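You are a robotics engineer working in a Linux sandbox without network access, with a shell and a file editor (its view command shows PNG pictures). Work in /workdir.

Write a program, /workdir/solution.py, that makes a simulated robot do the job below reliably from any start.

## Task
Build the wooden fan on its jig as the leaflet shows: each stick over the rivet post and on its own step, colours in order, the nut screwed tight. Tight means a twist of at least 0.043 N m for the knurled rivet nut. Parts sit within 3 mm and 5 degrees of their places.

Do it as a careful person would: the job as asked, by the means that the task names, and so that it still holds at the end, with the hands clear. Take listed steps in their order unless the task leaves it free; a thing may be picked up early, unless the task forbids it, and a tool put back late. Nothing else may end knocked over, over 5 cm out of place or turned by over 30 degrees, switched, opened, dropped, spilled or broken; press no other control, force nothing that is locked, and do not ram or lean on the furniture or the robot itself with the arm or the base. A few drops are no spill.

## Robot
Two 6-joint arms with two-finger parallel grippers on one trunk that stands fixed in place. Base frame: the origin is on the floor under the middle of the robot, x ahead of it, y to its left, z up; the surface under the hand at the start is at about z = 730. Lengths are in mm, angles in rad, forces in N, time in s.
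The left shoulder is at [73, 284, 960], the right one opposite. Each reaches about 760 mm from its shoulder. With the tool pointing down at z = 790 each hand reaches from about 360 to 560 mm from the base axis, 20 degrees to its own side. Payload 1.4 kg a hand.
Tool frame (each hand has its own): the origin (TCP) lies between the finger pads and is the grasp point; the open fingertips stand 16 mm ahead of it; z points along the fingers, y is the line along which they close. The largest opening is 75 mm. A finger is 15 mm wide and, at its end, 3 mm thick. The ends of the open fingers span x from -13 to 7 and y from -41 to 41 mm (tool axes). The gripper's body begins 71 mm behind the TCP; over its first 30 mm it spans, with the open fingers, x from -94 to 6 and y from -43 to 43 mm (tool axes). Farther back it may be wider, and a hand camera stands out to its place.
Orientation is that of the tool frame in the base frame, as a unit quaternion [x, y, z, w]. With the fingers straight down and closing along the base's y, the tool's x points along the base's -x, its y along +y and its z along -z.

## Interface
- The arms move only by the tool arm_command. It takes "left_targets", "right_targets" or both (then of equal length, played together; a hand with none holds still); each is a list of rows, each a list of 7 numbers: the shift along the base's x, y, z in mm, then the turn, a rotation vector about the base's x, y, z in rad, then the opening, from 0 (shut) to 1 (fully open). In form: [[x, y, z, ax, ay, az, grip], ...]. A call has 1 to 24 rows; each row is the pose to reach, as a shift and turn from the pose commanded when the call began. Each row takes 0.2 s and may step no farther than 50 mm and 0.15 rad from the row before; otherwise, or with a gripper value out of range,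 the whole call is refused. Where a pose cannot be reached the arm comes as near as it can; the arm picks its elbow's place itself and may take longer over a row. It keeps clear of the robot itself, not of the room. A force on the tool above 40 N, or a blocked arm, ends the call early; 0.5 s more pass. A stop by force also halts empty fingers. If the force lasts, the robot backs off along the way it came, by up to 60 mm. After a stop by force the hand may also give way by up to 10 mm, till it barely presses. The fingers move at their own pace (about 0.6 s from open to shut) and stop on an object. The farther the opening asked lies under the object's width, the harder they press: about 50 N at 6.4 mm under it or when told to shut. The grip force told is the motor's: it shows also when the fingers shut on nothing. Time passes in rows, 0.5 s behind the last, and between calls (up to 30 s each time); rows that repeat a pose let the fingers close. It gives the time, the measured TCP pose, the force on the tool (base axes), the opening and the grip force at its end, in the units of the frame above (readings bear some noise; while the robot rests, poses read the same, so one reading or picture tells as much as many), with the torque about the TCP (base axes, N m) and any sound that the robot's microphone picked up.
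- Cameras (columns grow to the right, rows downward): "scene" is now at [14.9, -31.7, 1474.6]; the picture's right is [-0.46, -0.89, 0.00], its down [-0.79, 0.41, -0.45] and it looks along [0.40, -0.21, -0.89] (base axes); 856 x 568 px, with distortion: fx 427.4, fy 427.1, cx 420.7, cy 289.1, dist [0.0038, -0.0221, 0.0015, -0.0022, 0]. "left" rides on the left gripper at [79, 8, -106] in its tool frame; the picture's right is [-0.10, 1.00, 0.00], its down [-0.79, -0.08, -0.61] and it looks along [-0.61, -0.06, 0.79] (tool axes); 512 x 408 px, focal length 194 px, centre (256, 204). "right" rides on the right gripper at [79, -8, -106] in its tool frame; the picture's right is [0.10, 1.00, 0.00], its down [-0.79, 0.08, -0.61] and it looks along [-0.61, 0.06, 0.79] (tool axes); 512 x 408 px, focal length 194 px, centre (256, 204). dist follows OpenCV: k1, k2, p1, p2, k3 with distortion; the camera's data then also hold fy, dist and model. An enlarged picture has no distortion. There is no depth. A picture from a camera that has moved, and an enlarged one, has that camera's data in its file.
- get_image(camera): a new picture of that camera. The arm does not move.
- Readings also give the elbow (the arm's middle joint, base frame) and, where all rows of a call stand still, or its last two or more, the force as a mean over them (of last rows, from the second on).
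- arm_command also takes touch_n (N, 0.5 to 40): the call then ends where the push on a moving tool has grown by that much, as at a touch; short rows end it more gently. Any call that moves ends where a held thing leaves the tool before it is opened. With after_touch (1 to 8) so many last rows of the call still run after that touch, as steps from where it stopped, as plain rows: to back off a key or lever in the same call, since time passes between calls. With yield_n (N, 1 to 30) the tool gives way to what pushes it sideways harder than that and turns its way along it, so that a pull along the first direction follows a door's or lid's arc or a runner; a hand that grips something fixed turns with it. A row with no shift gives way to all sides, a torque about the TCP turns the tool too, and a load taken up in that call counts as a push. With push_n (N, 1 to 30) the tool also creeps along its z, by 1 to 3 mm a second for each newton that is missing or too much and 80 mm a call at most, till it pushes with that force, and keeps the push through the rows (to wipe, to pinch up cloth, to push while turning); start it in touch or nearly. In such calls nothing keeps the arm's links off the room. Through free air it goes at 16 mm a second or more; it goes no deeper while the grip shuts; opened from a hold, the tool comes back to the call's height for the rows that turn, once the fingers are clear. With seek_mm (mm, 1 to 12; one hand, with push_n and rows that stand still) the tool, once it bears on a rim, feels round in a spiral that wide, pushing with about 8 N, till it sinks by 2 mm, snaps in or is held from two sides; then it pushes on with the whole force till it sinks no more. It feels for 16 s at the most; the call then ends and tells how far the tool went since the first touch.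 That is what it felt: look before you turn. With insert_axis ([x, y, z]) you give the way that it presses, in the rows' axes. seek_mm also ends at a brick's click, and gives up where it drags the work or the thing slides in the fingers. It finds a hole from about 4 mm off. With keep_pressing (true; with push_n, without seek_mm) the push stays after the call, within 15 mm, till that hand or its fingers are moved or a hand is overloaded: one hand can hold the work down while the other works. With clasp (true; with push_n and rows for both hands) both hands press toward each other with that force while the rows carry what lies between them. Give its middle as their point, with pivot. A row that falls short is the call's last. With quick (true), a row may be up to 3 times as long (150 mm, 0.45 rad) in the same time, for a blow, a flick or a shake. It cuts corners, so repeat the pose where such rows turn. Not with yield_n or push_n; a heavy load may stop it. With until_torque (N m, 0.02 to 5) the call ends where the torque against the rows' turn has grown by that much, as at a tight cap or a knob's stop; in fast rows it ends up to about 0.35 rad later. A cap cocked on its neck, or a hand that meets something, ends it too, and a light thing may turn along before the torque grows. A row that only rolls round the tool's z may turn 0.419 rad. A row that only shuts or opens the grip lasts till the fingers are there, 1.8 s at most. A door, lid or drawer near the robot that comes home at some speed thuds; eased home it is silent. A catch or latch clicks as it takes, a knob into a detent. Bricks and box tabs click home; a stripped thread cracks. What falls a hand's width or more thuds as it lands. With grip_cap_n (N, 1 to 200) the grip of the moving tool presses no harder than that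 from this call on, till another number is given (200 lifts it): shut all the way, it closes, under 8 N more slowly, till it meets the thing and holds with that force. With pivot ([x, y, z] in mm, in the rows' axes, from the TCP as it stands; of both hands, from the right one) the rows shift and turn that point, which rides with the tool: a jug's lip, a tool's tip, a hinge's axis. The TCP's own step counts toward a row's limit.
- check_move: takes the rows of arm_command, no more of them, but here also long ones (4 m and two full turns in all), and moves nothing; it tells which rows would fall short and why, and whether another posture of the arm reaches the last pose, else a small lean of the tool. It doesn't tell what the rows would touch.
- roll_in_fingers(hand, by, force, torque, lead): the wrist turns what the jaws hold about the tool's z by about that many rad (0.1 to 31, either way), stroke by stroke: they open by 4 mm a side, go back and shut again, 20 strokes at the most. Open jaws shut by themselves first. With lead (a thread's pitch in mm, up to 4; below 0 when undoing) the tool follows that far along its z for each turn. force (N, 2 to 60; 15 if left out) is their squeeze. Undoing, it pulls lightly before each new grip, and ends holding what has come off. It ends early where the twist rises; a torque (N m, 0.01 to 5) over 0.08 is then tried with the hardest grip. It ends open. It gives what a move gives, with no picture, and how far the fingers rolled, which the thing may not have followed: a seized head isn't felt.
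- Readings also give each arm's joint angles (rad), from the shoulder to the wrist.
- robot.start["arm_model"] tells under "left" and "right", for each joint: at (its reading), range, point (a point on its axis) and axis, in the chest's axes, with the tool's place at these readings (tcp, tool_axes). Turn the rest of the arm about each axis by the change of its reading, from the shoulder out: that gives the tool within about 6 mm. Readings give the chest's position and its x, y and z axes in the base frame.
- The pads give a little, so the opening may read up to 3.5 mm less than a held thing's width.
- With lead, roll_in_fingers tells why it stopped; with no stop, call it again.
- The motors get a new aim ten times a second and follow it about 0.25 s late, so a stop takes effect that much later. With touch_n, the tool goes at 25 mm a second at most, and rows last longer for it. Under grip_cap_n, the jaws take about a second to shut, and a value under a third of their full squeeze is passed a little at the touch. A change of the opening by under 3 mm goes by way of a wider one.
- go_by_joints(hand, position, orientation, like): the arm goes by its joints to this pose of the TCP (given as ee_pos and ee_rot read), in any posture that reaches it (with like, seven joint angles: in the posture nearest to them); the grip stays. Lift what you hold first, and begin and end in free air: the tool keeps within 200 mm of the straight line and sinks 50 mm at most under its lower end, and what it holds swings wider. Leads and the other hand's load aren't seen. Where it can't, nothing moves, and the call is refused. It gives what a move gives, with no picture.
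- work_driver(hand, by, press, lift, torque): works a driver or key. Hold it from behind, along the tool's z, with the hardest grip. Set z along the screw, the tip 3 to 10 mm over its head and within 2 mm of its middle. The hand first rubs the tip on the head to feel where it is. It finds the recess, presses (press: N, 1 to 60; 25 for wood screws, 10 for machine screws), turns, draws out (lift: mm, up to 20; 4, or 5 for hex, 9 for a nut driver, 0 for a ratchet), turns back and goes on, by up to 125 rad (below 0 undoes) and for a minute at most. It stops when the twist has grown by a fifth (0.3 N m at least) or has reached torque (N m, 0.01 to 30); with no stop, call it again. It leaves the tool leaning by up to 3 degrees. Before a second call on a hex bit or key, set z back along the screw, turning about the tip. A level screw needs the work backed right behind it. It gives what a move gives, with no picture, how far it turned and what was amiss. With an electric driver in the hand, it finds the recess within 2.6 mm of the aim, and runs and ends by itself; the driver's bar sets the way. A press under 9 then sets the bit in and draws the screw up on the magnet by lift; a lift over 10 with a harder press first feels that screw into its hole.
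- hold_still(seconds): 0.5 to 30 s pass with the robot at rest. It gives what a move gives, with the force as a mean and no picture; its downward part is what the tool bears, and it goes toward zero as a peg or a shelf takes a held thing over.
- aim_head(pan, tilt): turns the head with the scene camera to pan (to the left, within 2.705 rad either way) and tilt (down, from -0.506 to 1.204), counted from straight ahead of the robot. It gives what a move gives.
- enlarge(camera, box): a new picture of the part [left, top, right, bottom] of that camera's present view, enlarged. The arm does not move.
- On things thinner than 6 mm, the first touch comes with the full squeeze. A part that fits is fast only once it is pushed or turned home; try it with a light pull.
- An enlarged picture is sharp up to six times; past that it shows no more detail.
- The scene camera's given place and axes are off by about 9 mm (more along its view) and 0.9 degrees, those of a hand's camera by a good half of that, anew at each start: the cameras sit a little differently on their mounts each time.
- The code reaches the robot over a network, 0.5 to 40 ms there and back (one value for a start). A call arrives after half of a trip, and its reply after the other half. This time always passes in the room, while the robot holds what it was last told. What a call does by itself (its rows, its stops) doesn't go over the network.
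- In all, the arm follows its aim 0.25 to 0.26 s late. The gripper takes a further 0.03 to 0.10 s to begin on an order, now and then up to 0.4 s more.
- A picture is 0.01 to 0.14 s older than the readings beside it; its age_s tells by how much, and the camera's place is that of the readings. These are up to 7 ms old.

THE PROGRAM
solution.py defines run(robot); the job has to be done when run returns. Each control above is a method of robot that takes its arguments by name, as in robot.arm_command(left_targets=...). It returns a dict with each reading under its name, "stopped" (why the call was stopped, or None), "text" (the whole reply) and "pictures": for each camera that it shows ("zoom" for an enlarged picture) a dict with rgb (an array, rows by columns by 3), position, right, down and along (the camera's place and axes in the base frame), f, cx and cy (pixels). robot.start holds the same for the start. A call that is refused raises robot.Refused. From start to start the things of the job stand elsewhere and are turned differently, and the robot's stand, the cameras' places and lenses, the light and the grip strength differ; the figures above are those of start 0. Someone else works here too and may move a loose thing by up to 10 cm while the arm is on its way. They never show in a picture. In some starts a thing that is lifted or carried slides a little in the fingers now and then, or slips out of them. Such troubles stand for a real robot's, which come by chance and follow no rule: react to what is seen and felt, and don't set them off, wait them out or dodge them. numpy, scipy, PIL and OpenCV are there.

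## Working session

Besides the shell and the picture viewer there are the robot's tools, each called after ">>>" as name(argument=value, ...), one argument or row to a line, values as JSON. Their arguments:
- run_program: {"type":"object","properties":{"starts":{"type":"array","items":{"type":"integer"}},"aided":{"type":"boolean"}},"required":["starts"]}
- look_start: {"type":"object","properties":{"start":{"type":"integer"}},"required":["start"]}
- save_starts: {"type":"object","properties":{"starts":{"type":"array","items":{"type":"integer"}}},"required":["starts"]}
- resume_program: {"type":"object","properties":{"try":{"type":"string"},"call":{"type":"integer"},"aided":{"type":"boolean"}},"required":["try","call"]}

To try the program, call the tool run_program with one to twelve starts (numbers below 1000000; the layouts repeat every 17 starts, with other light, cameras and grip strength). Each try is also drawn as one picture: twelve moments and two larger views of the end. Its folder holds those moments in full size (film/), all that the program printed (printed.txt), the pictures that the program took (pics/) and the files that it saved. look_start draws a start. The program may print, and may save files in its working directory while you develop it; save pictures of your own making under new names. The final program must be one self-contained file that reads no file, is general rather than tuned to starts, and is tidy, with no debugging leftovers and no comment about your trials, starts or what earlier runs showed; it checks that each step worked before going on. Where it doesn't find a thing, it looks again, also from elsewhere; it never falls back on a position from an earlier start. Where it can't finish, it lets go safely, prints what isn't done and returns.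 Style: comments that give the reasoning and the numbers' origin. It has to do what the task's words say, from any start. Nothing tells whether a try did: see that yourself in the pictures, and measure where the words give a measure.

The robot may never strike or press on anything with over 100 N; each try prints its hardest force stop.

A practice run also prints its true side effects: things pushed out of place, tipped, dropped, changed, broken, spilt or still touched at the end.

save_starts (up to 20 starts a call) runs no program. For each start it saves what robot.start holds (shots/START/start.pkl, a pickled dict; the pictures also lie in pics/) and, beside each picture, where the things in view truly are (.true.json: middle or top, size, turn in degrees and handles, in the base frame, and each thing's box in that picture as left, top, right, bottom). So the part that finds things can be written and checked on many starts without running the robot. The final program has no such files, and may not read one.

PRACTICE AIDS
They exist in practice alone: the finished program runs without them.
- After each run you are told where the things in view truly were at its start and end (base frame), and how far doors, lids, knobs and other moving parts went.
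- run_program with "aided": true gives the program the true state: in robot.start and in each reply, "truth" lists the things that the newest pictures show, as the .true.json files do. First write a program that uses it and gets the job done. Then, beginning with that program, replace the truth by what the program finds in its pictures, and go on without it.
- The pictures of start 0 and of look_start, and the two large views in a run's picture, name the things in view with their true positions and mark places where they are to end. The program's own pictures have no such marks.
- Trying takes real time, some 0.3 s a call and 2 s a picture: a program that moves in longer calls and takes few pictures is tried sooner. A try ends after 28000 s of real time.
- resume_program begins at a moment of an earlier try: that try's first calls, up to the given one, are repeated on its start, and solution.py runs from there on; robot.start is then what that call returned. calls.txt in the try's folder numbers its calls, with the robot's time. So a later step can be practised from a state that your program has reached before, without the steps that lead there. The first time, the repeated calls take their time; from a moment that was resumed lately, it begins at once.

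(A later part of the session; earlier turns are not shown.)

```bash
cd /workdir; cat src/40_world.py src/45_search.py src/50_plan.py
```

```text
# ------------------------------------------------------------------------------------------
# What is known of the arms' errors and of the things' poses: one Kalman filter over them all.
# ------------------------------------------------------------------------------------------

OFFSET_DOUBT = np.diag((np.array([0.8, 0.8, 1.2, 3.5, 2.5, 3.5]) * DEGREE) ** 2)
SHIFT_DOUBT = doubt(2.5, 2.5, 0.5, 0.5)
LEFTOVER_DOUBT = doubt(2.0, 2.0, 0.6, 0.6)  # sag, which changes with the posture
PLAY_DOUBT = doubt(0.4, 0.4, 0.15, 0.15)  # play, which changes with any move


class Thing:
    """pose is in the axes of what carries the thing (an arm or the jig), else in the base frame."""

    def __init__(self, name, kind):
        self.name, self.kind, self.shape = name, kind, kind.shape
        self.pose, self.carrier, self.came_from = None, None, None

    @property
    def place(self):
        return self.carrier.place @ self.pose if self.carrier else self.pose

    @property
    def bulk(self):
        return [apply(self.place, body) for body in self.shape.bulk]


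def first_doubt(arm):
    """Whatever its joints' offsets, an arm reads nearly the true place straight ahead of its shoulder."""
    ahead, mix = hand([350, arm.base[1], 800]), np.eye(18)
    mix[6:9, :6] = -arm.leverage(ahead[:3, 3], arm.solve(ahead))[:3, :6]
    return mix @ block_diag(OFFSET_DOUBT, SHIFT_DOUBT, LEFTOVER_DOUBT) @ mix.T


class World:
    def __init__(self, arms):
        self.arms, self.things = arms, []
        self.doubt = block_diag(*map(first_doubt, arms))

    def slot(self, owner):
        """Where an arm's errors, or a thing's pose, stand in the state."""
        if owner in self.arms:
            return 18 * self.arms.index(owner) + np.arange(18)
        return 18 * len(self.arms) + 6 * self.things.index(owner) + np.arange(6)

    def put(self, thing, place, spread):
        """Sets a thing's pose anew, forgetting what was known of it."""
        if thing not in self.things:
            self.things.append(thing)
            self.doubt = np.pad(self.doubt, (0, 6))
        thing.pose, thing.carrier, slot = place, None, self.slot(thing)
        self.doubt[slot], self.doubt[:, slot] = 0, 0
        self.doubt[np.ix_(slot, slot)] = spread

    def forget(self, thing):
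        slot = self.slot(thing)
        self.doubt = np.delete(np.delete(self.doubt, slot, axis=0), slot, axis=1)
        self.things.remove(thing)

    def loosen(self, thing, spread):
        self.doubt[np.ix_(self.slot(thing), self.slot(thing))] += spread

    def fade(self, arm):
        """The leftover holds for one posture: the farther the arm has gone, the less of it stays."""
        moved = length(arm.joints - arm.seen_at)
        keep, slot = np.exp(-moved), self.slot(arm)[12:]
        self.doubt[slot] *= keep
        self.doubt[:, slot] *= keep
        self.doubt[np.ix_(slot, slot)] += (1 - keep ** 2) * LEFTOVER_DOUBT + (moved > 0.002) * PLAY_DOUBT
        arm.leftover, arm.seen_at = keep * arm.leftover, arm.joints

    def effect(self, arm, thing):
        """How errors of the state displace a thing as this arm's camera sees it."""
        effect = np.zeros((6, len(self.doubt)))
        effect[:, self.slot(thing)] = np.eye(6)
        effect[:, self.slot(arm)] = -arm.leverage(thing.pose[:3, 3])
        return effect

    def expect(self, arm, thing):
        self.fade(arm)
        effect = self.effect(arm, thing)
        return effect @ self.doubt @ effect.T

    def learn(self, arm, thing, fit):
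        prior = self.expect(arm, thing)
        gain = self.doubt @ self.effect(arm, thing).T @ np.linalg.inv(prior)
        seen = inverse(arm.place) @ fit.pose
        change = gain @ fit.step
        self.doubt -= gain @ (prior - fit.doubt) @ gain.T
        self.doubt = (self.doubt + self.doubt.T) / 2
        for each in self.arms:
            errors = np.r_[each.offsets, each.shift, each.leftover] + change[self.slot(each)]
            each.offsets, each.shift, each.leftover = errors.reshape(3, 6)
        for each in self.things:
            if not each.carrier:
                each.pose = stepped(each.pose, change[self.slot(each)])
        # The update is linear; the leftover takes up the rest, so that the hand lies
        # toward the thing exactly as it was seen.
        arm.leftover += step_between(arm.place @ pose(WRIST), thing.pose @ inverse(seen) @ pose(WRIST))



# ------------------------------------------------------------------------------------------
# Searching a wide view for likely places of things. The edge fit has the last word.
# ------------------------------------------------------------------------------------------

# The hue of each stick's wood (degrees), with its cream diamonds taken as white. Guards have none.
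COLOURS = {"guard": None, "red": -4, "orange": 21, "yellow": 56, "green": 135, "blue": 223}


def stick_colour(view, place):
    """The name of a stick's colour, or None where too little of it shows."""
    # Each diamond is compared with the wood right next to it, which lies in the same shade.
    cream, plain = (apply(place, np.outer(xs, X)) for xs in (DIAMONDS, DIAMONDS - DIAMOND_PITCH / 2))
    seen = view.sees(cream) & view.sees(plain)
    if seen.sum() < 3:
        return None
    shares = view.colour(plain[seen]) / (view.colour(cream[seen]) + 1)
    share = shares[np.argsort(shares.min(axis=1))[:3]].mean(axis=0)  # those least paled by glare
    tint = share @ np.exp(1j * np.array([0, 120, 240]) * DEGREE)
    if abs(tint) < 0.27 * (1 - share.min()):
        return "guard"
    return max(list(COLOURS)[1:], key=lambda name: np.cos(np.angle(tint) - COLOURS[name] * DEGREE))


def is_white(view, place):
    colour = np.median(view.colour(apply(place, ring(5.7, 0))), axis=0)
    return colour.min() > 0.7 * colour.max()


class Chart:
    """A view laid out on a level plane, at one pixel a millimetre: rows along x, columns along y."""

    HEIGHT = 745.0  # between the table and the sticks on their racks

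    def __init__(self, view):
        self.view, self.corner = view, np.array([STAND[1, 0], view.eye[1] - 420, self.HEIGHT])
        points = self.corner + np.moveaxis(np.indices((600, 840, 1)), 0, -1)[:, :, 0]
        steep = unit(view.eye - points)[..., 2] > 0.5  # flatter views are blurred and full of glare
        self.known = (view.sees(points) & steep).astype(np.uint8)
        # In logarithms, a difference between neighbours does not depend on the light.
        tone = np.log(cv2.GaussianBlur(view.colour(points), (0, 0), 0.8) + 6)
        self.pale, self.golden = tone.min(axis=2), tone[..., :2].mean(axis=2) - tone[..., 2]

    def place(self, view, cell, z, yaw=0.0):
        """The pose at height z that shows in this cell, by a newer estimate of the same view."""
        pixels = self.view.project(self.corner + np.r_[cell, 0] + [0 * X, turn(yaw * Z) @ X])
        middle, ahead = view.on_plane(pixels, z)
        return level(middle, np.arctan2(*(ahead - middle)[1::-1]))

    def spots(self, image, width, contrast, areas, longest):
        """The cells and areas of patches that are less wide than width and stand out by contrast."""
        disc = cv2.getStructuringElement(cv2.MORPH_ELLIPSE, (width, width))
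        above = cv2.morphologyEx(image, cv2.MORPH_TOPHAT, disc)
        # Cut off at half their height, strong patches keep their true size.
        marked = (above > np.maximum(contrast, cv2.dilate(above, np.ones((5, 5))) / 2)) * self.known
        _, _, boxes, middles = cv2.connectedComponentsWithStats(marked, connectivity=4)
        right = (boxes[:, 4] > areas[0]) & (boxes[:, 4] < areas[1]) & (boxes[:, 2:4].max(axis=1) < longest)
        return middles[right, ::-1], boxes[right, 4]

    def sticks(self):
        """The middle cell and the yaw of each row of seven diamonds; they grow toward the tip."""
        cells, areas = self.spots(self.pale, 13, 0.15, (10, 110), 18)
        apart, rows = length(cells[:, None] - cells) / (DIAMONDS[-1] - DIAMONDS[0]), []
        for first, last in np.argwhere(np.abs(apart - 1) < 0.2):
            off = length(np.linspace(cells[first], cells[last], 7)[:, None] - cells)
            row = off.argmin(axis=1)
            if off.min(axis=1).max() < 2.2 and areas[row[4:]].sum() > areas[row[:3]].sum():
                rows.append((cells[row].mean(axis=0), np.arctan2(*(cells[last] - cells[first])[::-1])))
        return rows

    def small_parts(self, kind):
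        if kind is WASHER_KIND:
            return self.spots(self.pale, 21, 0.2, (90, 330), 24)[0]
        return self.spots(self.golden, 31, 0.25, (70, 900), 75)[0]

    def plates(self):
        """Middle cells and yaws where a plate is paler than what lies round it and than its steps."""
        coarse, half = 4, 60
        known, pale = (cv2.resize(np.float32(image), None, None, 1 / coarse, 1 / coarse, cv2.INTER_AREA)
                       for image in (self.known, self.pale * self.known))
        across = np.moveaxis(np.mgrid[-half:half + 1, -half:half + 1, :1], 0, -1)[:, :, 0]
        yaws, scores, best = np.arange(0, 360, 6) * DEGREE, [], []
        for yaw in yaws:
            points = coarse * across @ turn(yaw * Z)
            outside = (np.abs(points) - (PLATE_TOP[2] - PLATE_MIDDLE))[..., :2].max(axis=-1)
            x, y, _ = np.moveaxis(points + PLATE_MIDDLE, -1, 0)
            steps = (np.abs(np.hypot(x, y) - 138) < 10) & (np.abs(np.arctan2(y, x)) < STEP_ANGLES[0])
            means = []
            for part in ((outside < 0) & (outside > -20), (outside > 0) & (outside < 20), steps):
                total, share = (cv2.filter2D(image, -1, np.float32(part / part.sum()),
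                                             borderType=cv2.BORDER_CONSTANT) for image in (pale, known))
                means.append(np.where(share > 0.5, total / np.maximum(share, 0.5), np.nan))
            rim, around, steps = means
            scores.append(np.nan_to_num(np.minimum(rim - around, (rim - steps) / 2)))
        scores = np.array(scores)
        for _ in range(3):
            at, row, column = np.unravel_index(np.argmax(scores), scores.shape)
            best.append((coarse * (np.array([row, column]) + 0.5), yaws[at]))
            scores[np.cos(yaws - yaws[at]) > 0.9, max(row - 15, 0):row + 15, max(column - 15, 0):column + 15] = 0
        return best


# ------------------------------------------------------------------------------------------
# Choosing the arm and the grip. Costs have no unit; 1 is "a little awkward".
# ------------------------------------------------------------------------------------------

CRUISE = 835.0  # the TCP's height on its way: the fingertips pass 30 mm over the standing post
STAND = np.array([[-300, -430, 0], [140, 430, 893]], float)  # what the shoulders are mounted on
# The corners of the palm and of the camera's bracket, from where check_move finds the stand;
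# the last one lies under the camera and keeps its view free.
HAND_CORNERS = np.array([[x, side * y, z] for side in (-1, 1) for x, y, z in (
    (-104, 82, -70), (25, 82, -70), (-104, 82, -130), (25, 82, -130), (120, 25, -140), (85, 15, -80))])
HANDOVER = 4.0  # the cost of laying a part down and taking it up anew


def gaps(places, points, corners):
    """How near points that ride on each of many poses come to the upright box round the corners."""
    points = points @ np.swapaxes(places[..., :3, :3], -1, -2) + places[..., None, :3, 3]
    outside = np.maximum(corners.min(axis=0) - points, points - corners.max(axis=0))
    return length(np.maximum(outside, 0)).min(axis=-1)


def clearances(places, points, obstacles):
    """The gaps to each of the obstacles, which are given as (pose, corners)."""
    return np.array([gaps(inverse(place) @ places, points, corners) for place, corners in obstacles])


def strain(arm, tools):
    """Grows as the joints near their limits on the way down to these poses; endless beyond them."""
    joints = arm.solve(np.array([pose(up * Z - arm.shift[:3]) @ tools for up in (0, 45)])) - arm.offsets
    room = np.minimum(joints - LOWEST, HIGHEST - joints).min(axis=0)
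    # What the arm could still stretch: sag and the joints' offsets can use up some 20 mm of it.
    slack = (UPPER_ARM + FOREARM) * (1 - np.cos(joints[..., 2].min(axis=0) / 2))
    possible = (room.min(axis=-1) > 0.04) & (slack > 12) & (gaps(tools, HAND_CORNERS, STAND) > 10)
    room = np.maximum(room, 0.04)
    # Two hands with their cameras need some 280 mm between their wrists.
    apart = length((tools @ pose(WRIST))[..., :2, 3] - apply(arm.other.rest, WRIST)[:2])
    # Beyond the outermost thing there may be a wall, and one of glass does not show.
    outward = (arm.sign * (tools[..., 1, :3] @ HAND_CORNERS.T + tools[..., 1, 3:] - arm.base[1])).max(axis=-1)
    cost = (np.sum(0.06 / room / (room + 0.15), axis=-1) + (28 / np.maximum(slack, 12)) ** 2
            + np.clip(280 - apart, 0, None) / 5 + np.clip(outward - arm.room - 30, 0, None) / 8)
    return np.where(possible, cost, np.inf)


def lies_flat(kind, places):
    """Whether a thin part has no room under it; on a rack it lies 6 mm higher than the plate."""
    return (places[..., 2, 3] + kind.bottom < PLATE + 3) & (kind.ends < kind.bottom)


def taking(arm, kind, places):
    """The cost of each grip on a part at these places. A rolled hand can't reach a flat floor."""
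    askew = lies_flat(kind, places)[..., None] & (kind.rolls != 0)
    return np.where(askew, np.inf, kind.costs + strain(arm, places[..., None, :, :] @ kind.grips))


def free_spots(kind, obstacles, table):
    """Poses on the known part of the table where a part can lie with room for the fingers."""
    (near, right), (far, left) = table
    yaws = np.arange(0, 360, 10 if kind.folds == 1 else 360) * DEGREE
    spots = np.array([level([x, y, TABLE - kind.bottom], yaw) @ pose(-kind.at * X)
                      for x in np.arange(near, far, 15) for y in np.arange(right, left, 30)
                      for yaw in yaws])
    outline = along(contour(kind.corners, 1000 * Z), 12)[:, :3]
    for obstacle in obstacles:
        spots = spots[clearances(spots, outline, [obstacle])[0] > 20]
    points = (spots @ np.c_[outline, np.ones(len(outline))].T)[:, :2].transpose(0, 2, 1)
    return spots[np.all((points > table[0]) & (points < table[1]), axis=(1, 2))]


def plan(arms, thing, goals, jig, obstacles, table):
    """How best to get a part to one of the goals: (cost, arm, grip, goal, whether that is all).

    Where no grip serves both ends, the goal is a spot on the table from which another does.
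    """
    kind = thing.kind
    tips = np.vstack(fingers(kind.width + 19, 0, 0, 6))
    near = clearances(thing.pose @ kind.grips, tips, obstacles)
    high = [apply(*obstacle)[:, 2].max() > thing.pose[2, 3] + kind.ends - 1 for obstacle in obstacles]
    crowding = np.sum(np.clip(12 - near[high], 0, None) ** 2, axis=0) / 12
    take = np.array([taking(arm, kind, thing.pose) + crowding for arm in arms])[:, None]
    tools = jig @ goals[:, None] @ kind.grips
    # Facing along the fan, the camera has the whole jig in view. Its -x is where the tool faces.
    facing = (1 + tools[..., :3, 0] @ jig[:3, 0]) * (kind.folds > 1)
    put = np.array([strain(arm, tools) + facing for arm in arms])
    options = [(take + put, goals, True)]
    spots = free_spots(kind, obstacles, table) if (take + put).min() > HANDOVER + 2 else []
    if len(spots):
        again = np.array([taking(arm, kind, spots) for arm in arms])
        onward = (again + put.min(axis=1, keepdims=True)).min(axis=(0, 2))
        lay = np.array([strain(arm, spots[:, None] @ kind.grips) for arm in arms])
        options.append((take + lay + onward[:, None] + HANDOVER, spots, False))
    costs, ends, direct = min(options, key=lambda option: option[0].min())
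    arm, end, grip = np.unravel_index(np.argmin(costs), costs.shape)
    return costs.min(), arms[arm], kind.grips[grip], ends[end], direct


def best_stroke(arms, axis):
    """The arm, the grip and the yaws (from, to) for the easiest long turn about an upright axis."""
    yaws, strokes = np.arange(0, 540, 15) * DEGREE, []
    for arm in arms:
        for pitch in (-8, 0, 8, 16):
            grip = NUT_KIND.grip(0, pitch * DEGREE, 0)
            costs = strain(arm, np.array([axis @ level(yaw=yaw) @ grip for yaw in yaws]))
            strokes += [(costs[end:end + span + 1].max() + (pitch / 8) ** 2 + 50 / span,
                         arm, grip, yaws[end + span], yaws[end])
                        for end in range(24) for span in range(3, 12)]
    cost, *stroke = min(strokes, key=lambda stroke: stroke[0])
    if cost == np.inf:
        raise Trouble("neither arm can turn the nut")
    return stroke
```

```bash
cd /workdir; cat src/55_eyes.py src/60_hands.py
```

```text
# ------------------------------------------------------------------------------------------
# Finding and measuring things with the hand cameras.
# ------------------------------------------------------------------------------------------

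KINDS = {"post": POST_KIND, "washer": WASHER_KIND, "nut": NUT_KIND,
         **dict.fromkeys(COLOURS, STICK_KIND), "guard": GUARD_KIND}
ANYWHERE = doubt(30, 8, 3, 10)  # a part that may lie on the table, the jig or a rack
# The share of its edge points that must lie on real edges to count as seeing a thing: where it
# can hardly be missing, where it is expected, and where none was expected.
GOOD, FAIR, SURE = 0.6, 0.7, 0.8


class Eyes:
    def __init__(self, robot):
        self.arms = [Arm(robot, "left"), Arm(robot, "right")]
        self.arms[0].other, self.arms[1].other = self.arms[::-1]
        self.world = World(self.arms)
        self.jig, self.racks = Thing("jig", JIG_KIND), []

    def fitted(self):
        return [thing for thing in self.world.things if thing.carrier is self.jig]

    def loose(self, name):
        return [thing for thing in self.world.things if thing.name == name and not thing.carrier]

    def views(self, arm, pictures, hidden_by=(), bodies=()):
        bodies = [*bodies, *(apply(arm.place, body) for body in gripper_bulk(arm.width)),
                  *(body for thing in hidden_by if thing for body in thing.bulk)]
        return [View(picture, arm.place @ arm.mount, bodies) for picture in pictures]

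    def close_up(self, arm, thing, margin):
        corners = thing.kind.corners
        if thing.carrier is arm:
            corners = corners[corners[:, 0] < 40]
        return arm.photograph(apply(thing.place, corners), margin)

    def calibrate(self, arm):
        """Finds where the camera sits on the hand from where it sees the open fingertips."""
        tips = end_of(fingers(arm.width, -14, 0.65, 8.3), TIP - 24, arm.mount[:3, 3])
        view = View(arm.photograph(apply(arm.place, tips.lines[0][:, :3]), 16), arm.mount)
        fit = max((best_fit([view], tips, pose(z * Z), doubt(8, 5, 0.3, 0.5), 16, keep=5)
                   for z in range(-12, 13, 6)), key=lambda fit: fit.quality)
        # A fit on a finger's ridge instead of its outline gets three quarters of the edges.
        arm.calibrated = fit.quality > 0.86
        if arm.calibrated:
            arm.mount = inverse(fit.pose) @ arm.mount

    def built_jig(self, arm, picture, place):
        """The jig's shape with what is built on it: the sticks hide some edges and add their own."""
        built = [apply(place @ thing.pose, body) for thing in self.fitted() for body in thing.shape.bulk]
        view = View(picture, arm.place @ arm.mount, built)
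        bare = self.jig.shape.edges(view.eye)
        marks = STICK_KIND.shape.edges(view.eye)
        marks = marks[(marks[:, 0] > 155) | (np.abs(marks[:, 1]) < 6) & (marks[:, 0] > 65)][::3]
        return Shape([bare[view.sees(apply(place, bare[:, :3]))]] + [
            np.c_[apply(thing.pose, marks[:, :3]), marks[:, 3:] @ thing.pose[:3, :3].T]
            for thing in self.fitted() if thing.name in COLOURS])

    def locate(self, arm, thing, picture, radius, yaws=(0.0,)):
        """Measures a loose thing near where it is thought to be; tells whether it was there."""
        self.world.loosen(thing, doubt(radius / 4, 0.01, 0.01, 0.2 + np.ptp(yaws) / DEGREE / 4))
        prior, views = self.world.expect(arm, thing), self.views(arm, [picture], [arm.held])
        shape = self.built_jig(arm, picture, thing.pose) if thing is self.jig else thing.shape
        radius += 2 * np.sqrt(max(prior[0, 0], prior[1, 1]))
        fit = best_fit(views, shape, thing.pose, prior, radius, yaws)
        if fit.quality < SURE:  # an error of tilt or height distorts what the scan compares
            fits = [best_fit(views, shape, thing.pose, 4 * prior, radius, yaws, lift=z) for z in (-8, -4, 4, 8)]
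            fit = max(fit, *fits, Fit(views, shape, thing.pose, prior, 8, fit.step), key=lambda fit: fit.quality)
        other = thing.name in COLOURS and stick_colour(views[0], fit.pose) not in (None, thing.name)
        if fit.quality < FAIR or other:
            return False
        self.world.learn(arm, thing, fit)
        return True

    def measure(self, arm, thing, pictures, prior, radius=3.0, hidden_by=(), shape=None, start=pose()):
        """Fits a thing that rides on an arm or the jig; start and the doubt are in its own axes."""
        axes = np.kron(np.eye(2), thing.place[:3, :3])
        return best_fit(self.views(arm, pictures, hidden_by), shape or thing.shape, thing.place @ start,
                        axes @ prior @ axes.T, radius)

    def trial(self, arm, place, spread):
        """The doubt in the pose of a new thing as the arm's camera sees it."""
        lever, slot = arm.leverage(place[:3, 3]), self.world.slot(arm)
        return spread + lever @ self.world.doubt[np.ix_(slot, slot)] @ lever.T

    def recognise(self, arm, views, thing, fit):
        """Takes a fit for this thing, if it agrees with what is known of it."""
        prior, step = self.world.expect(arm, thing), step_between(thing.pose, fit.pose)
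        agrees = step @ np.linalg.solve(prior + fit.doubt, step) < 30  # chi square, six numbers
        if agrees:
            self.world.learn(arm, thing, Fit(views, fit.shape, thing.pose, prior, 1.0, step))
        return agrees

    def search(self, arm, missing):
        """Takes in what a wide view shows: the jig, all sticks, and the missing small parts."""
        picture = arm.panorama()
        self.world.fade(arm)
        chart = Chart(self.views(arm, [picture], [arm.held])[0])
        # Sticks show an arm's errors best and so come first, unless some may lie on a moved jig.
        if not self.fitted():
            self.find_sticks(arm, picture, chart)
        self.find_jig(arm, picture, chart)
        if self.jig in self.world.things:
            if self.fitted():
                self.find_sticks(arm, picture, chart)
            for name in missing & {"post", "washer", "nut"}:
                self.find_small_parts(arm, picture, chart, name)

    def find_jig(self, arm, picture, chart):
        spread = doubt(30, 0.3, 0.05, 10)
        for cell, yaw in chart.plates():
            place = chart.place(self.views(arm, [picture])[0], cell, PLATE, yaw) @ pose(-PLATE_MIDDLE)
            views, prior = self.views(arm, [picture], [arm.held]), self.trial(arm, place, spread)
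            shape = self.built_jig(arm, picture, place)
            steps = scan(views[0], shape, place, 30, np.arange(-6, 7, 3) * DEGREE, 3)[0]
            fit = max((Fit(views, shape, place, prior, reach, step)
                       for step in steps for reach in (5, 14)), key=lambda fit: fit.quality)
            if fit.quality > FAIR and fit.count > 100:
                if self.jig not in self.world.things or not self.recognise(arm, views, self.jig, fit):
                    self.world.put(self.jig, place, spread)
                    self.world.learn(arm, self.jig, fit)
                return

    def find_sticks(self, arm, picture, chart):
        for cell, yaw in chart.sticks():
            views = self.views(arm, [picture], [arm.held])
            place = chart.place(views[0], cell, STICK_LEVEL, yaw) @ pose(-DIAMONDS[3] * X)
            fit = best_fit(views, STICK_KIND.shape, place, self.trial(arm, place, ANYWHERE), 4)
            name = stick_colour(views[0], fit.pose)
            fitted = any(length((stick.place - fit.pose)[:2] @ [[0, 137], [0, 0], [0, 0], [1, 1]]).max() < 12
                         for stick in self.fitted() if stick.name in COLOURS and self.jig in self.world.things)
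            if fit.quality < SURE or not name or fitted:
                continue
            if any(self.recognise(arm, views, twin, fit) for twin in self.loose(name)):
                continue
            for twin in self.loose(name):
                if length(twin.pose[:2, 3] - fit.pose[:2, 3]) < 30:
                    self.world.forget(twin)
            stick = Thing(name, KINDS[name])
            self.world.put(stick, raised(place, STICK_KIND.bottom - stick.kind.bottom), doubt(30, 0.7, 0.3, 10))
            if self.recognise(arm, views, stick, fit):
                self.racks.append(stick.pose)
            else:
                self.world.put(stick, place, ANYWHERE)
                self.world.learn(arm, stick, fit)

    def find_small_parts(self, arm, picture, chart, name):
        kind, spread = KINDS[name], doubt(30, 8, 0.3, 30)
        yaws = np.arange(0, 90, 15) * DEGREE if kind is POST_KIND else (0.0,)
        for cell in chart.small_parts(kind):
            views = self.views(arm, [picture], [arm.held])
            # What stands out is the top of a washer or nut, but the lower half of the post.
            top = PLATE - kind.bottom - 6
            place = raised(chart.place(views[0], cell, max(top, PLATE)), min(top - PLATE, 0))
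            if self.taken(place):
                continue
            fit = best_fit(views, kind.shape, place, self.trial(arm, place, spread), 14, yaws)
            whole = views[0].sees(apply(fit.pose, kind.corners)).all()
            if fit.quality >= SURE and whole and is_white(views[0], fit.pose) == (kind is WASHER_KIND):
                # From afar, the size of so small a thing tells its distance poorly.
                z = np.clip(fit.pose[2, 3] + kind.bottom, TABLE, STICK_LEVEL - 2) - kind.bottom
                way = views[0].on_plane(views[0].project(fit.pose[:3, 3]), z) - fit.pose[:3, 3]
                if not self.taken(pose(way) @ fit.pose):
                    part = Thing(name, kind)
                    self.world.put(part, place, spread)
                    self.world.learn(arm, part, fit)
                    part.pose = pose(way) @ part.pose
                    self.world.loosen(part, doubt(4, 5, 0.01, 3))

    def taken(self, place):
        """Whether what shows at a place is one of the jig's pins or a small part already known."""
        x, y, _ = apply(inverse(self.jig.pose), place[:3, 3])
        pins = abs(np.hypot(x, y) - 137) < 22 and abs(np.arctan2(y, x)) < STEP_ANGLES[0] + 0.25
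        return pins or any(length(thing.place[:2, 3] - place[:2, 3]) < 22
                           for thing in self.world.things if thing.kind.folds > 1)


# ------------------------------------------------------------------------------------------
# Picking up and putting in place.
# ------------------------------------------------------------------------------------------

POST_TOP = POST_HEIGHT - SOCKET_DEPTH
# Where to aim, in mm off the measured place, when a part has not gone in at once.
NUDGES = 0.8 * np.array([0 * X, 0 * X, X, -X, Y, -Y, 0 * X, 2 * X, -2 * X, X + Y, -X - Y, X - Y, Y - X])
CLEAR = 55.0  # a lift that takes the fingertips from the plate to above the post
PAD_GIVE = 4.5  # the opening reads up to 3.5 mm under a held thing's width, and is noisy
# The nut goes down by its 1 mm pitch for six turns. Fingers that squeeze it with 18 N slip at
# some 0.16 N m: well over the 0.043 N m asked, and clear of the 0.07 N m that the wrist's own
# friction can show.
THREAD, SQUEEZE, TIGHT = 6.0, 18, 0.115


class Hands(Eyes):
    def lose(self, thing):
        self.world.forget(thing)
        raise Trouble(f"the {thing.name} is not where it was")

    def holds(self, arm, kind):
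        return kind.width - PAD_GIVE < arm.width < kind.width + 3

    def pick(self, arm, thing, grip):
        kind = thing.kind
        arm.opening = kind.width + 19
        arm.travel(raised(thing.pose @ grip, 45), CRUISE)
        yaws = np.arange(-4, 5, 2) * DEGREE if kind.folds < 12 else (0.0,)
        if not self.locate(arm, thing, self.close_up(arm, thing, 22), 8, yaws):
            self.lose(thing)
        # Over a floor, the fingers are lined up just above it and then set down on it.
        hover = kind.bottom - kind.ends + 2.5 if lies_flat(kind, thing.pose) else 0.0
        for _ in range(4):
            arm.settle(raised(thing.pose @ grip, hover))
            if not self.locate(arm, thing, self.close_up(arm, thing, 8), 3):
                self.lose(thing)
            miss = step_between(raised(thing.pose @ grip, hover), arm.place)
            if length(miss[:2]) < 2.0 and abs(miss[2]) < 1.0:
                break
        if hover:
            arm.sink(raised(thing.pose @ grip, hover - 5), 1.2)
        held = inverse(arm.place) @ thing.pose
        arm.set_fingers(0)
        if not self.holds(arm, kind):
            arm.set_fingers(kind.width + 19)
            self.lose(thing)
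        held[1, 3] = 0  # the fingers have pushed it to their middle
        thing.came_from, thing.pose, thing.carrier, arm.held = thing.pose, held, arm, thing
        arm.move(raised(arm.place, 25))

    def aim(self, arm, goal):
        """The tool pose that brings the held thing to a pose on the jig."""
        return self.jig.pose @ goal @ inverse(arm.held.pose)

    def miss(self, arm, goal):
        return step_between(self.jig.pose @ goal, arm.held.place)

    def see_jig(self, arm, radius=3.0):
        whole = arm.photograph(self.jig.bulk[0], 10)
        if not self.locate(arm, self.jig, whole, radius):
            self.lose(self.jig)
        return whole

    def see_held(self, arm, whole, shape=None):
        """Measures the part in the fingers, where it may have slid or tipped."""
        part = arm.held
        pictures = [self.close_up(arm, part, 14), whole]
        fit = self.measure(arm, part, pictures, doubt(1.5, 1.2, 1.5, 2), shape=shape)
        if fit.quality < (0.85 if part.kind.folds == 1 else 0.68):  # brass shows weak edges
            grasp = pose(apply(inverse(part.pose), (TIP - 3) * Z))
            fits = [self.measure(arm, part, pictures, doubt(4, 3, 3, 2), 12, shape=shape, start=grasp @ pose(
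                rotation=turn(tilt * DEGREE * part.pose[1, :3])) @ inverse(grasp)) for tilt in range(-15, 16, 5)]
            fit = max(fit, *fits, key=lambda other: other.quality + 0.1 * (other is fit))
        if fit.quality < GOOD or not self.holds(arm, part.kind):
            raise Trouble(f"the {part.name} is not seen in the fingers")
        part.pose = inverse(arm.place) @ fit.pose

    def see_post(self, arm):
        """Where the post's tip is on the jig, or None: it has half a millimetre of play in its socket."""
        post = self.fitted()[0]
        tip = end_of([SHAFT], POST_HEIGHT - 7, apply(inverse(post.place) @ arm.place, arm.mount[:3, 3]))
        picture = arm.photograph(apply(post.place, SHAFT), 6)
        fit = self.measure(arm, post, [picture], doubt(0.8, 0.1, 0.1, 0.1), 2.0, [arm.held], tip)
        return apply(inverse(self.jig.pose), fit.pose[:3, 3]) * [1, 1, 0] if fit.quality >= GOOD else None

    def arrive(self, arm, mouth):
        """Carries the part to just beyond its mouth, where both are in plain view."""
        arm.travel(raised(self.aim(arm, mouth), 16) @ pose(-16 * X), self.cruise(arm))
        self.see_held(arm, self.see_jig(arm, 8))

    def cruise(self, arm):
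        """The post hangs lower from the fingers than the other parts."""
        return CRUISE + 25 * (arm.held.kind is POST_KIND)

    def line_up(self, arm, goal):
        for _ in range(4):
            arm.settle(self.aim(arm, goal))
            whole = self.see_jig(arm)
            miss = self.miss(arm, goal)
            if length(miss[:2]) < 1.0 and abs(miss[2]) < 1.5 and abs(miss[5]) < 0.8 * DEGREE:
                break
        return whole

    def engage(self, arm, mouth, depth):
        """Lowers the part from its mouth by depth. The arm is soft, so one that misses rests lightly."""
        for nudge in NUDGES:
            self.line_up(arm, pose(nudge + 2 * Z) @ mouth)
            arm.sink(self.aim(arm, pose(nudge - (depth + 2) * Z) @ mouth), 1.2)
            self.see_held(arm, self.see_jig(arm), SUNK_POST if arm.held.kind is POST_KIND else None)
            miss = self.miss(arm, mouth)
            if miss[2] < -0.7 * depth and length(miss[:2]) < 2.5:
                return
        raise Trouble(f"the {arm.held.name} does not go in")

    def seat_post(self, arm, goal):
        mouth = raised(goal, SOCKET_DEPTH)
        self.arrive(arm, mouth)
        self.engage(arm, mouth, SOCKET_DEPTH)

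    def over_post(self, arm, goal):
        """Brings the part to the post; gives the pose in which its underside meets the tip."""
        mouth = raised(goal, POST_TOP - arm.held.kind.bottom - goal[2, 3])
        self.arrive(arm, mouth)
        play = self.see_post(arm)
        if play is None:
            raise Trouble("the post is not seen in its socket")
        return pose(play) @ mouth

    def thread(self, arm, goal):
        mouth = self.over_post(arm, goal)
        # The fingertips reach below the part, so it is let go where they are just clear.
        tips = apply(inverse(arm.held.pose), np.vstack(fingers(arm.width, 0, 0, 3)))
        drop = max(arm.held.kind.bottom - tips[:, 2].min(), 0) + 0.5
        way = mouth[2, 3] - goal[2, 3] - drop
        self.engage(arm, mouth, min(way, 8))
        arm.sink(self.aim(arm, raised(mouth, -way)))

    def start_nut(self, arm, goal):
        """The thread takes the nut at the first touch; lifting it then would pull the post out."""
        mouth = self.over_post(arm, goal)
        self.see_held(arm, self.line_up(arm, raised(mouth, 7)))
        self.line_up(arm, raised(mouth, 6))
        try:
            arm.sink(self.aim(arm, raised(mouth, -4)), 1.2)
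            arm.move(self.aim(arm, raised(mouth, -3) @ level(yaw=-0.25)))
        except Trouble as trouble:
            print(trouble)

    def let_go(self, arm, place, carrier=None):
        part, arm.held = arm.held, None
        self.world.forget(part)  # so that the parts on the jig stay listed from the bottom up
        self.world.put(part, place, doubt(4, 1, 0.3, 2))
        part.carrier = carrier
        arm.set_fingers(part.kind.width + 8)
        arm.move(raised(arm.place, CLEAR), 8)

    def lay_down(self, arm, spot):
        kind = arm.held.kind
        tool = raised(spot, max(kind.bottom - kind.ends, 0)) @ inverse(arm.held.pose)
        arm.travel(raised(tool, 25), self.cruise(arm))
        arm.settle(raised(tool, 3))
        arm.sink(raised(tool, -3), 1.2)
        self.let_go(arm, spot)

    def offset(self, arm, part):
        """How far a part on the jig lies from its place, as a step; None if it isn't seen there."""
        post, whole = self.fitted()[0], self.see_jig(arm)
        if part is post:
            play = self.see_post(arm)
            return None if play is None else np.r_[play, 0, 0, 0]
        pictures = [arm.photograph(apply(part.place, ring(12, 0)), 8), whole]
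        stump = np.vstack([apply(post.place, ring(2.8, POST_HEIGHT)), apply(part.place, ring(2.8, 0))])
        views = self.views(arm, pictures, bodies=[] if part.kind is NUT_KIND else [stump])
        fit = best_fit(views, part.shape, part.place, doubt(0.6, 3, 0.5, 1.5), 4)
        return fit.step if fit.quality >= GOOD else None

    def tighten(self, arm, nut, grip, first, last):
        """Turns the nut, stroke by stroke, till it is down and the fingers slip on it."""
        home, middle, slips = POST_TOP + NUT_HEIGHT - THREAD - 1.5, (first + last) / 2, 0
        arm.opening = NUT_KIND.width + 11
        arm.travel(raised(self.jig.pose @ level(nut.pose[2, 3] * Z, middle) @ grip, 30), CRUISE)
        self.see_jig(arm, 8)
        arm.settle(self.jig.pose @ level(nut.pose[2, 3] * Z, middle) @ grip)
        for _ in range(int(3 * THREAD * 2 * np.pi / (first - last))):
            step = self.offset(arm, nut)
            if step is None:
                self.lose(nut)
            nut.pose = raised(nut.pose, 0.5 * step[2])
            if slips >= 2 and nut.pose[2, 3] < home + 2:
                return arm.move(raised(arm.place, CLEAR), 8)
            axis = self.jig.pose @ level(nut.pose[2, 3] * Z)
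            # A nut that binds while it is still high up is turned back once.
            start, end = (last, first) if slips >= 2 else (first, last)
            arm.swing(axis, grip, middle, start)
            arm.set_fingers(0, SQUEEZE)
            # A little push keeps the post down in its socket.
            arm.swing(raised(axis, -1.5), grip, start, end)
            slips = slips + 1 if arm.twist > TIGHT and self.holds(arm, NUT_KIND) else 0
            arm.set_fingers(NUT_KIND.width + 11)
            arm.swing(axis, grip, end, middle)
        raise Trouble("the nut does not come tight")
```

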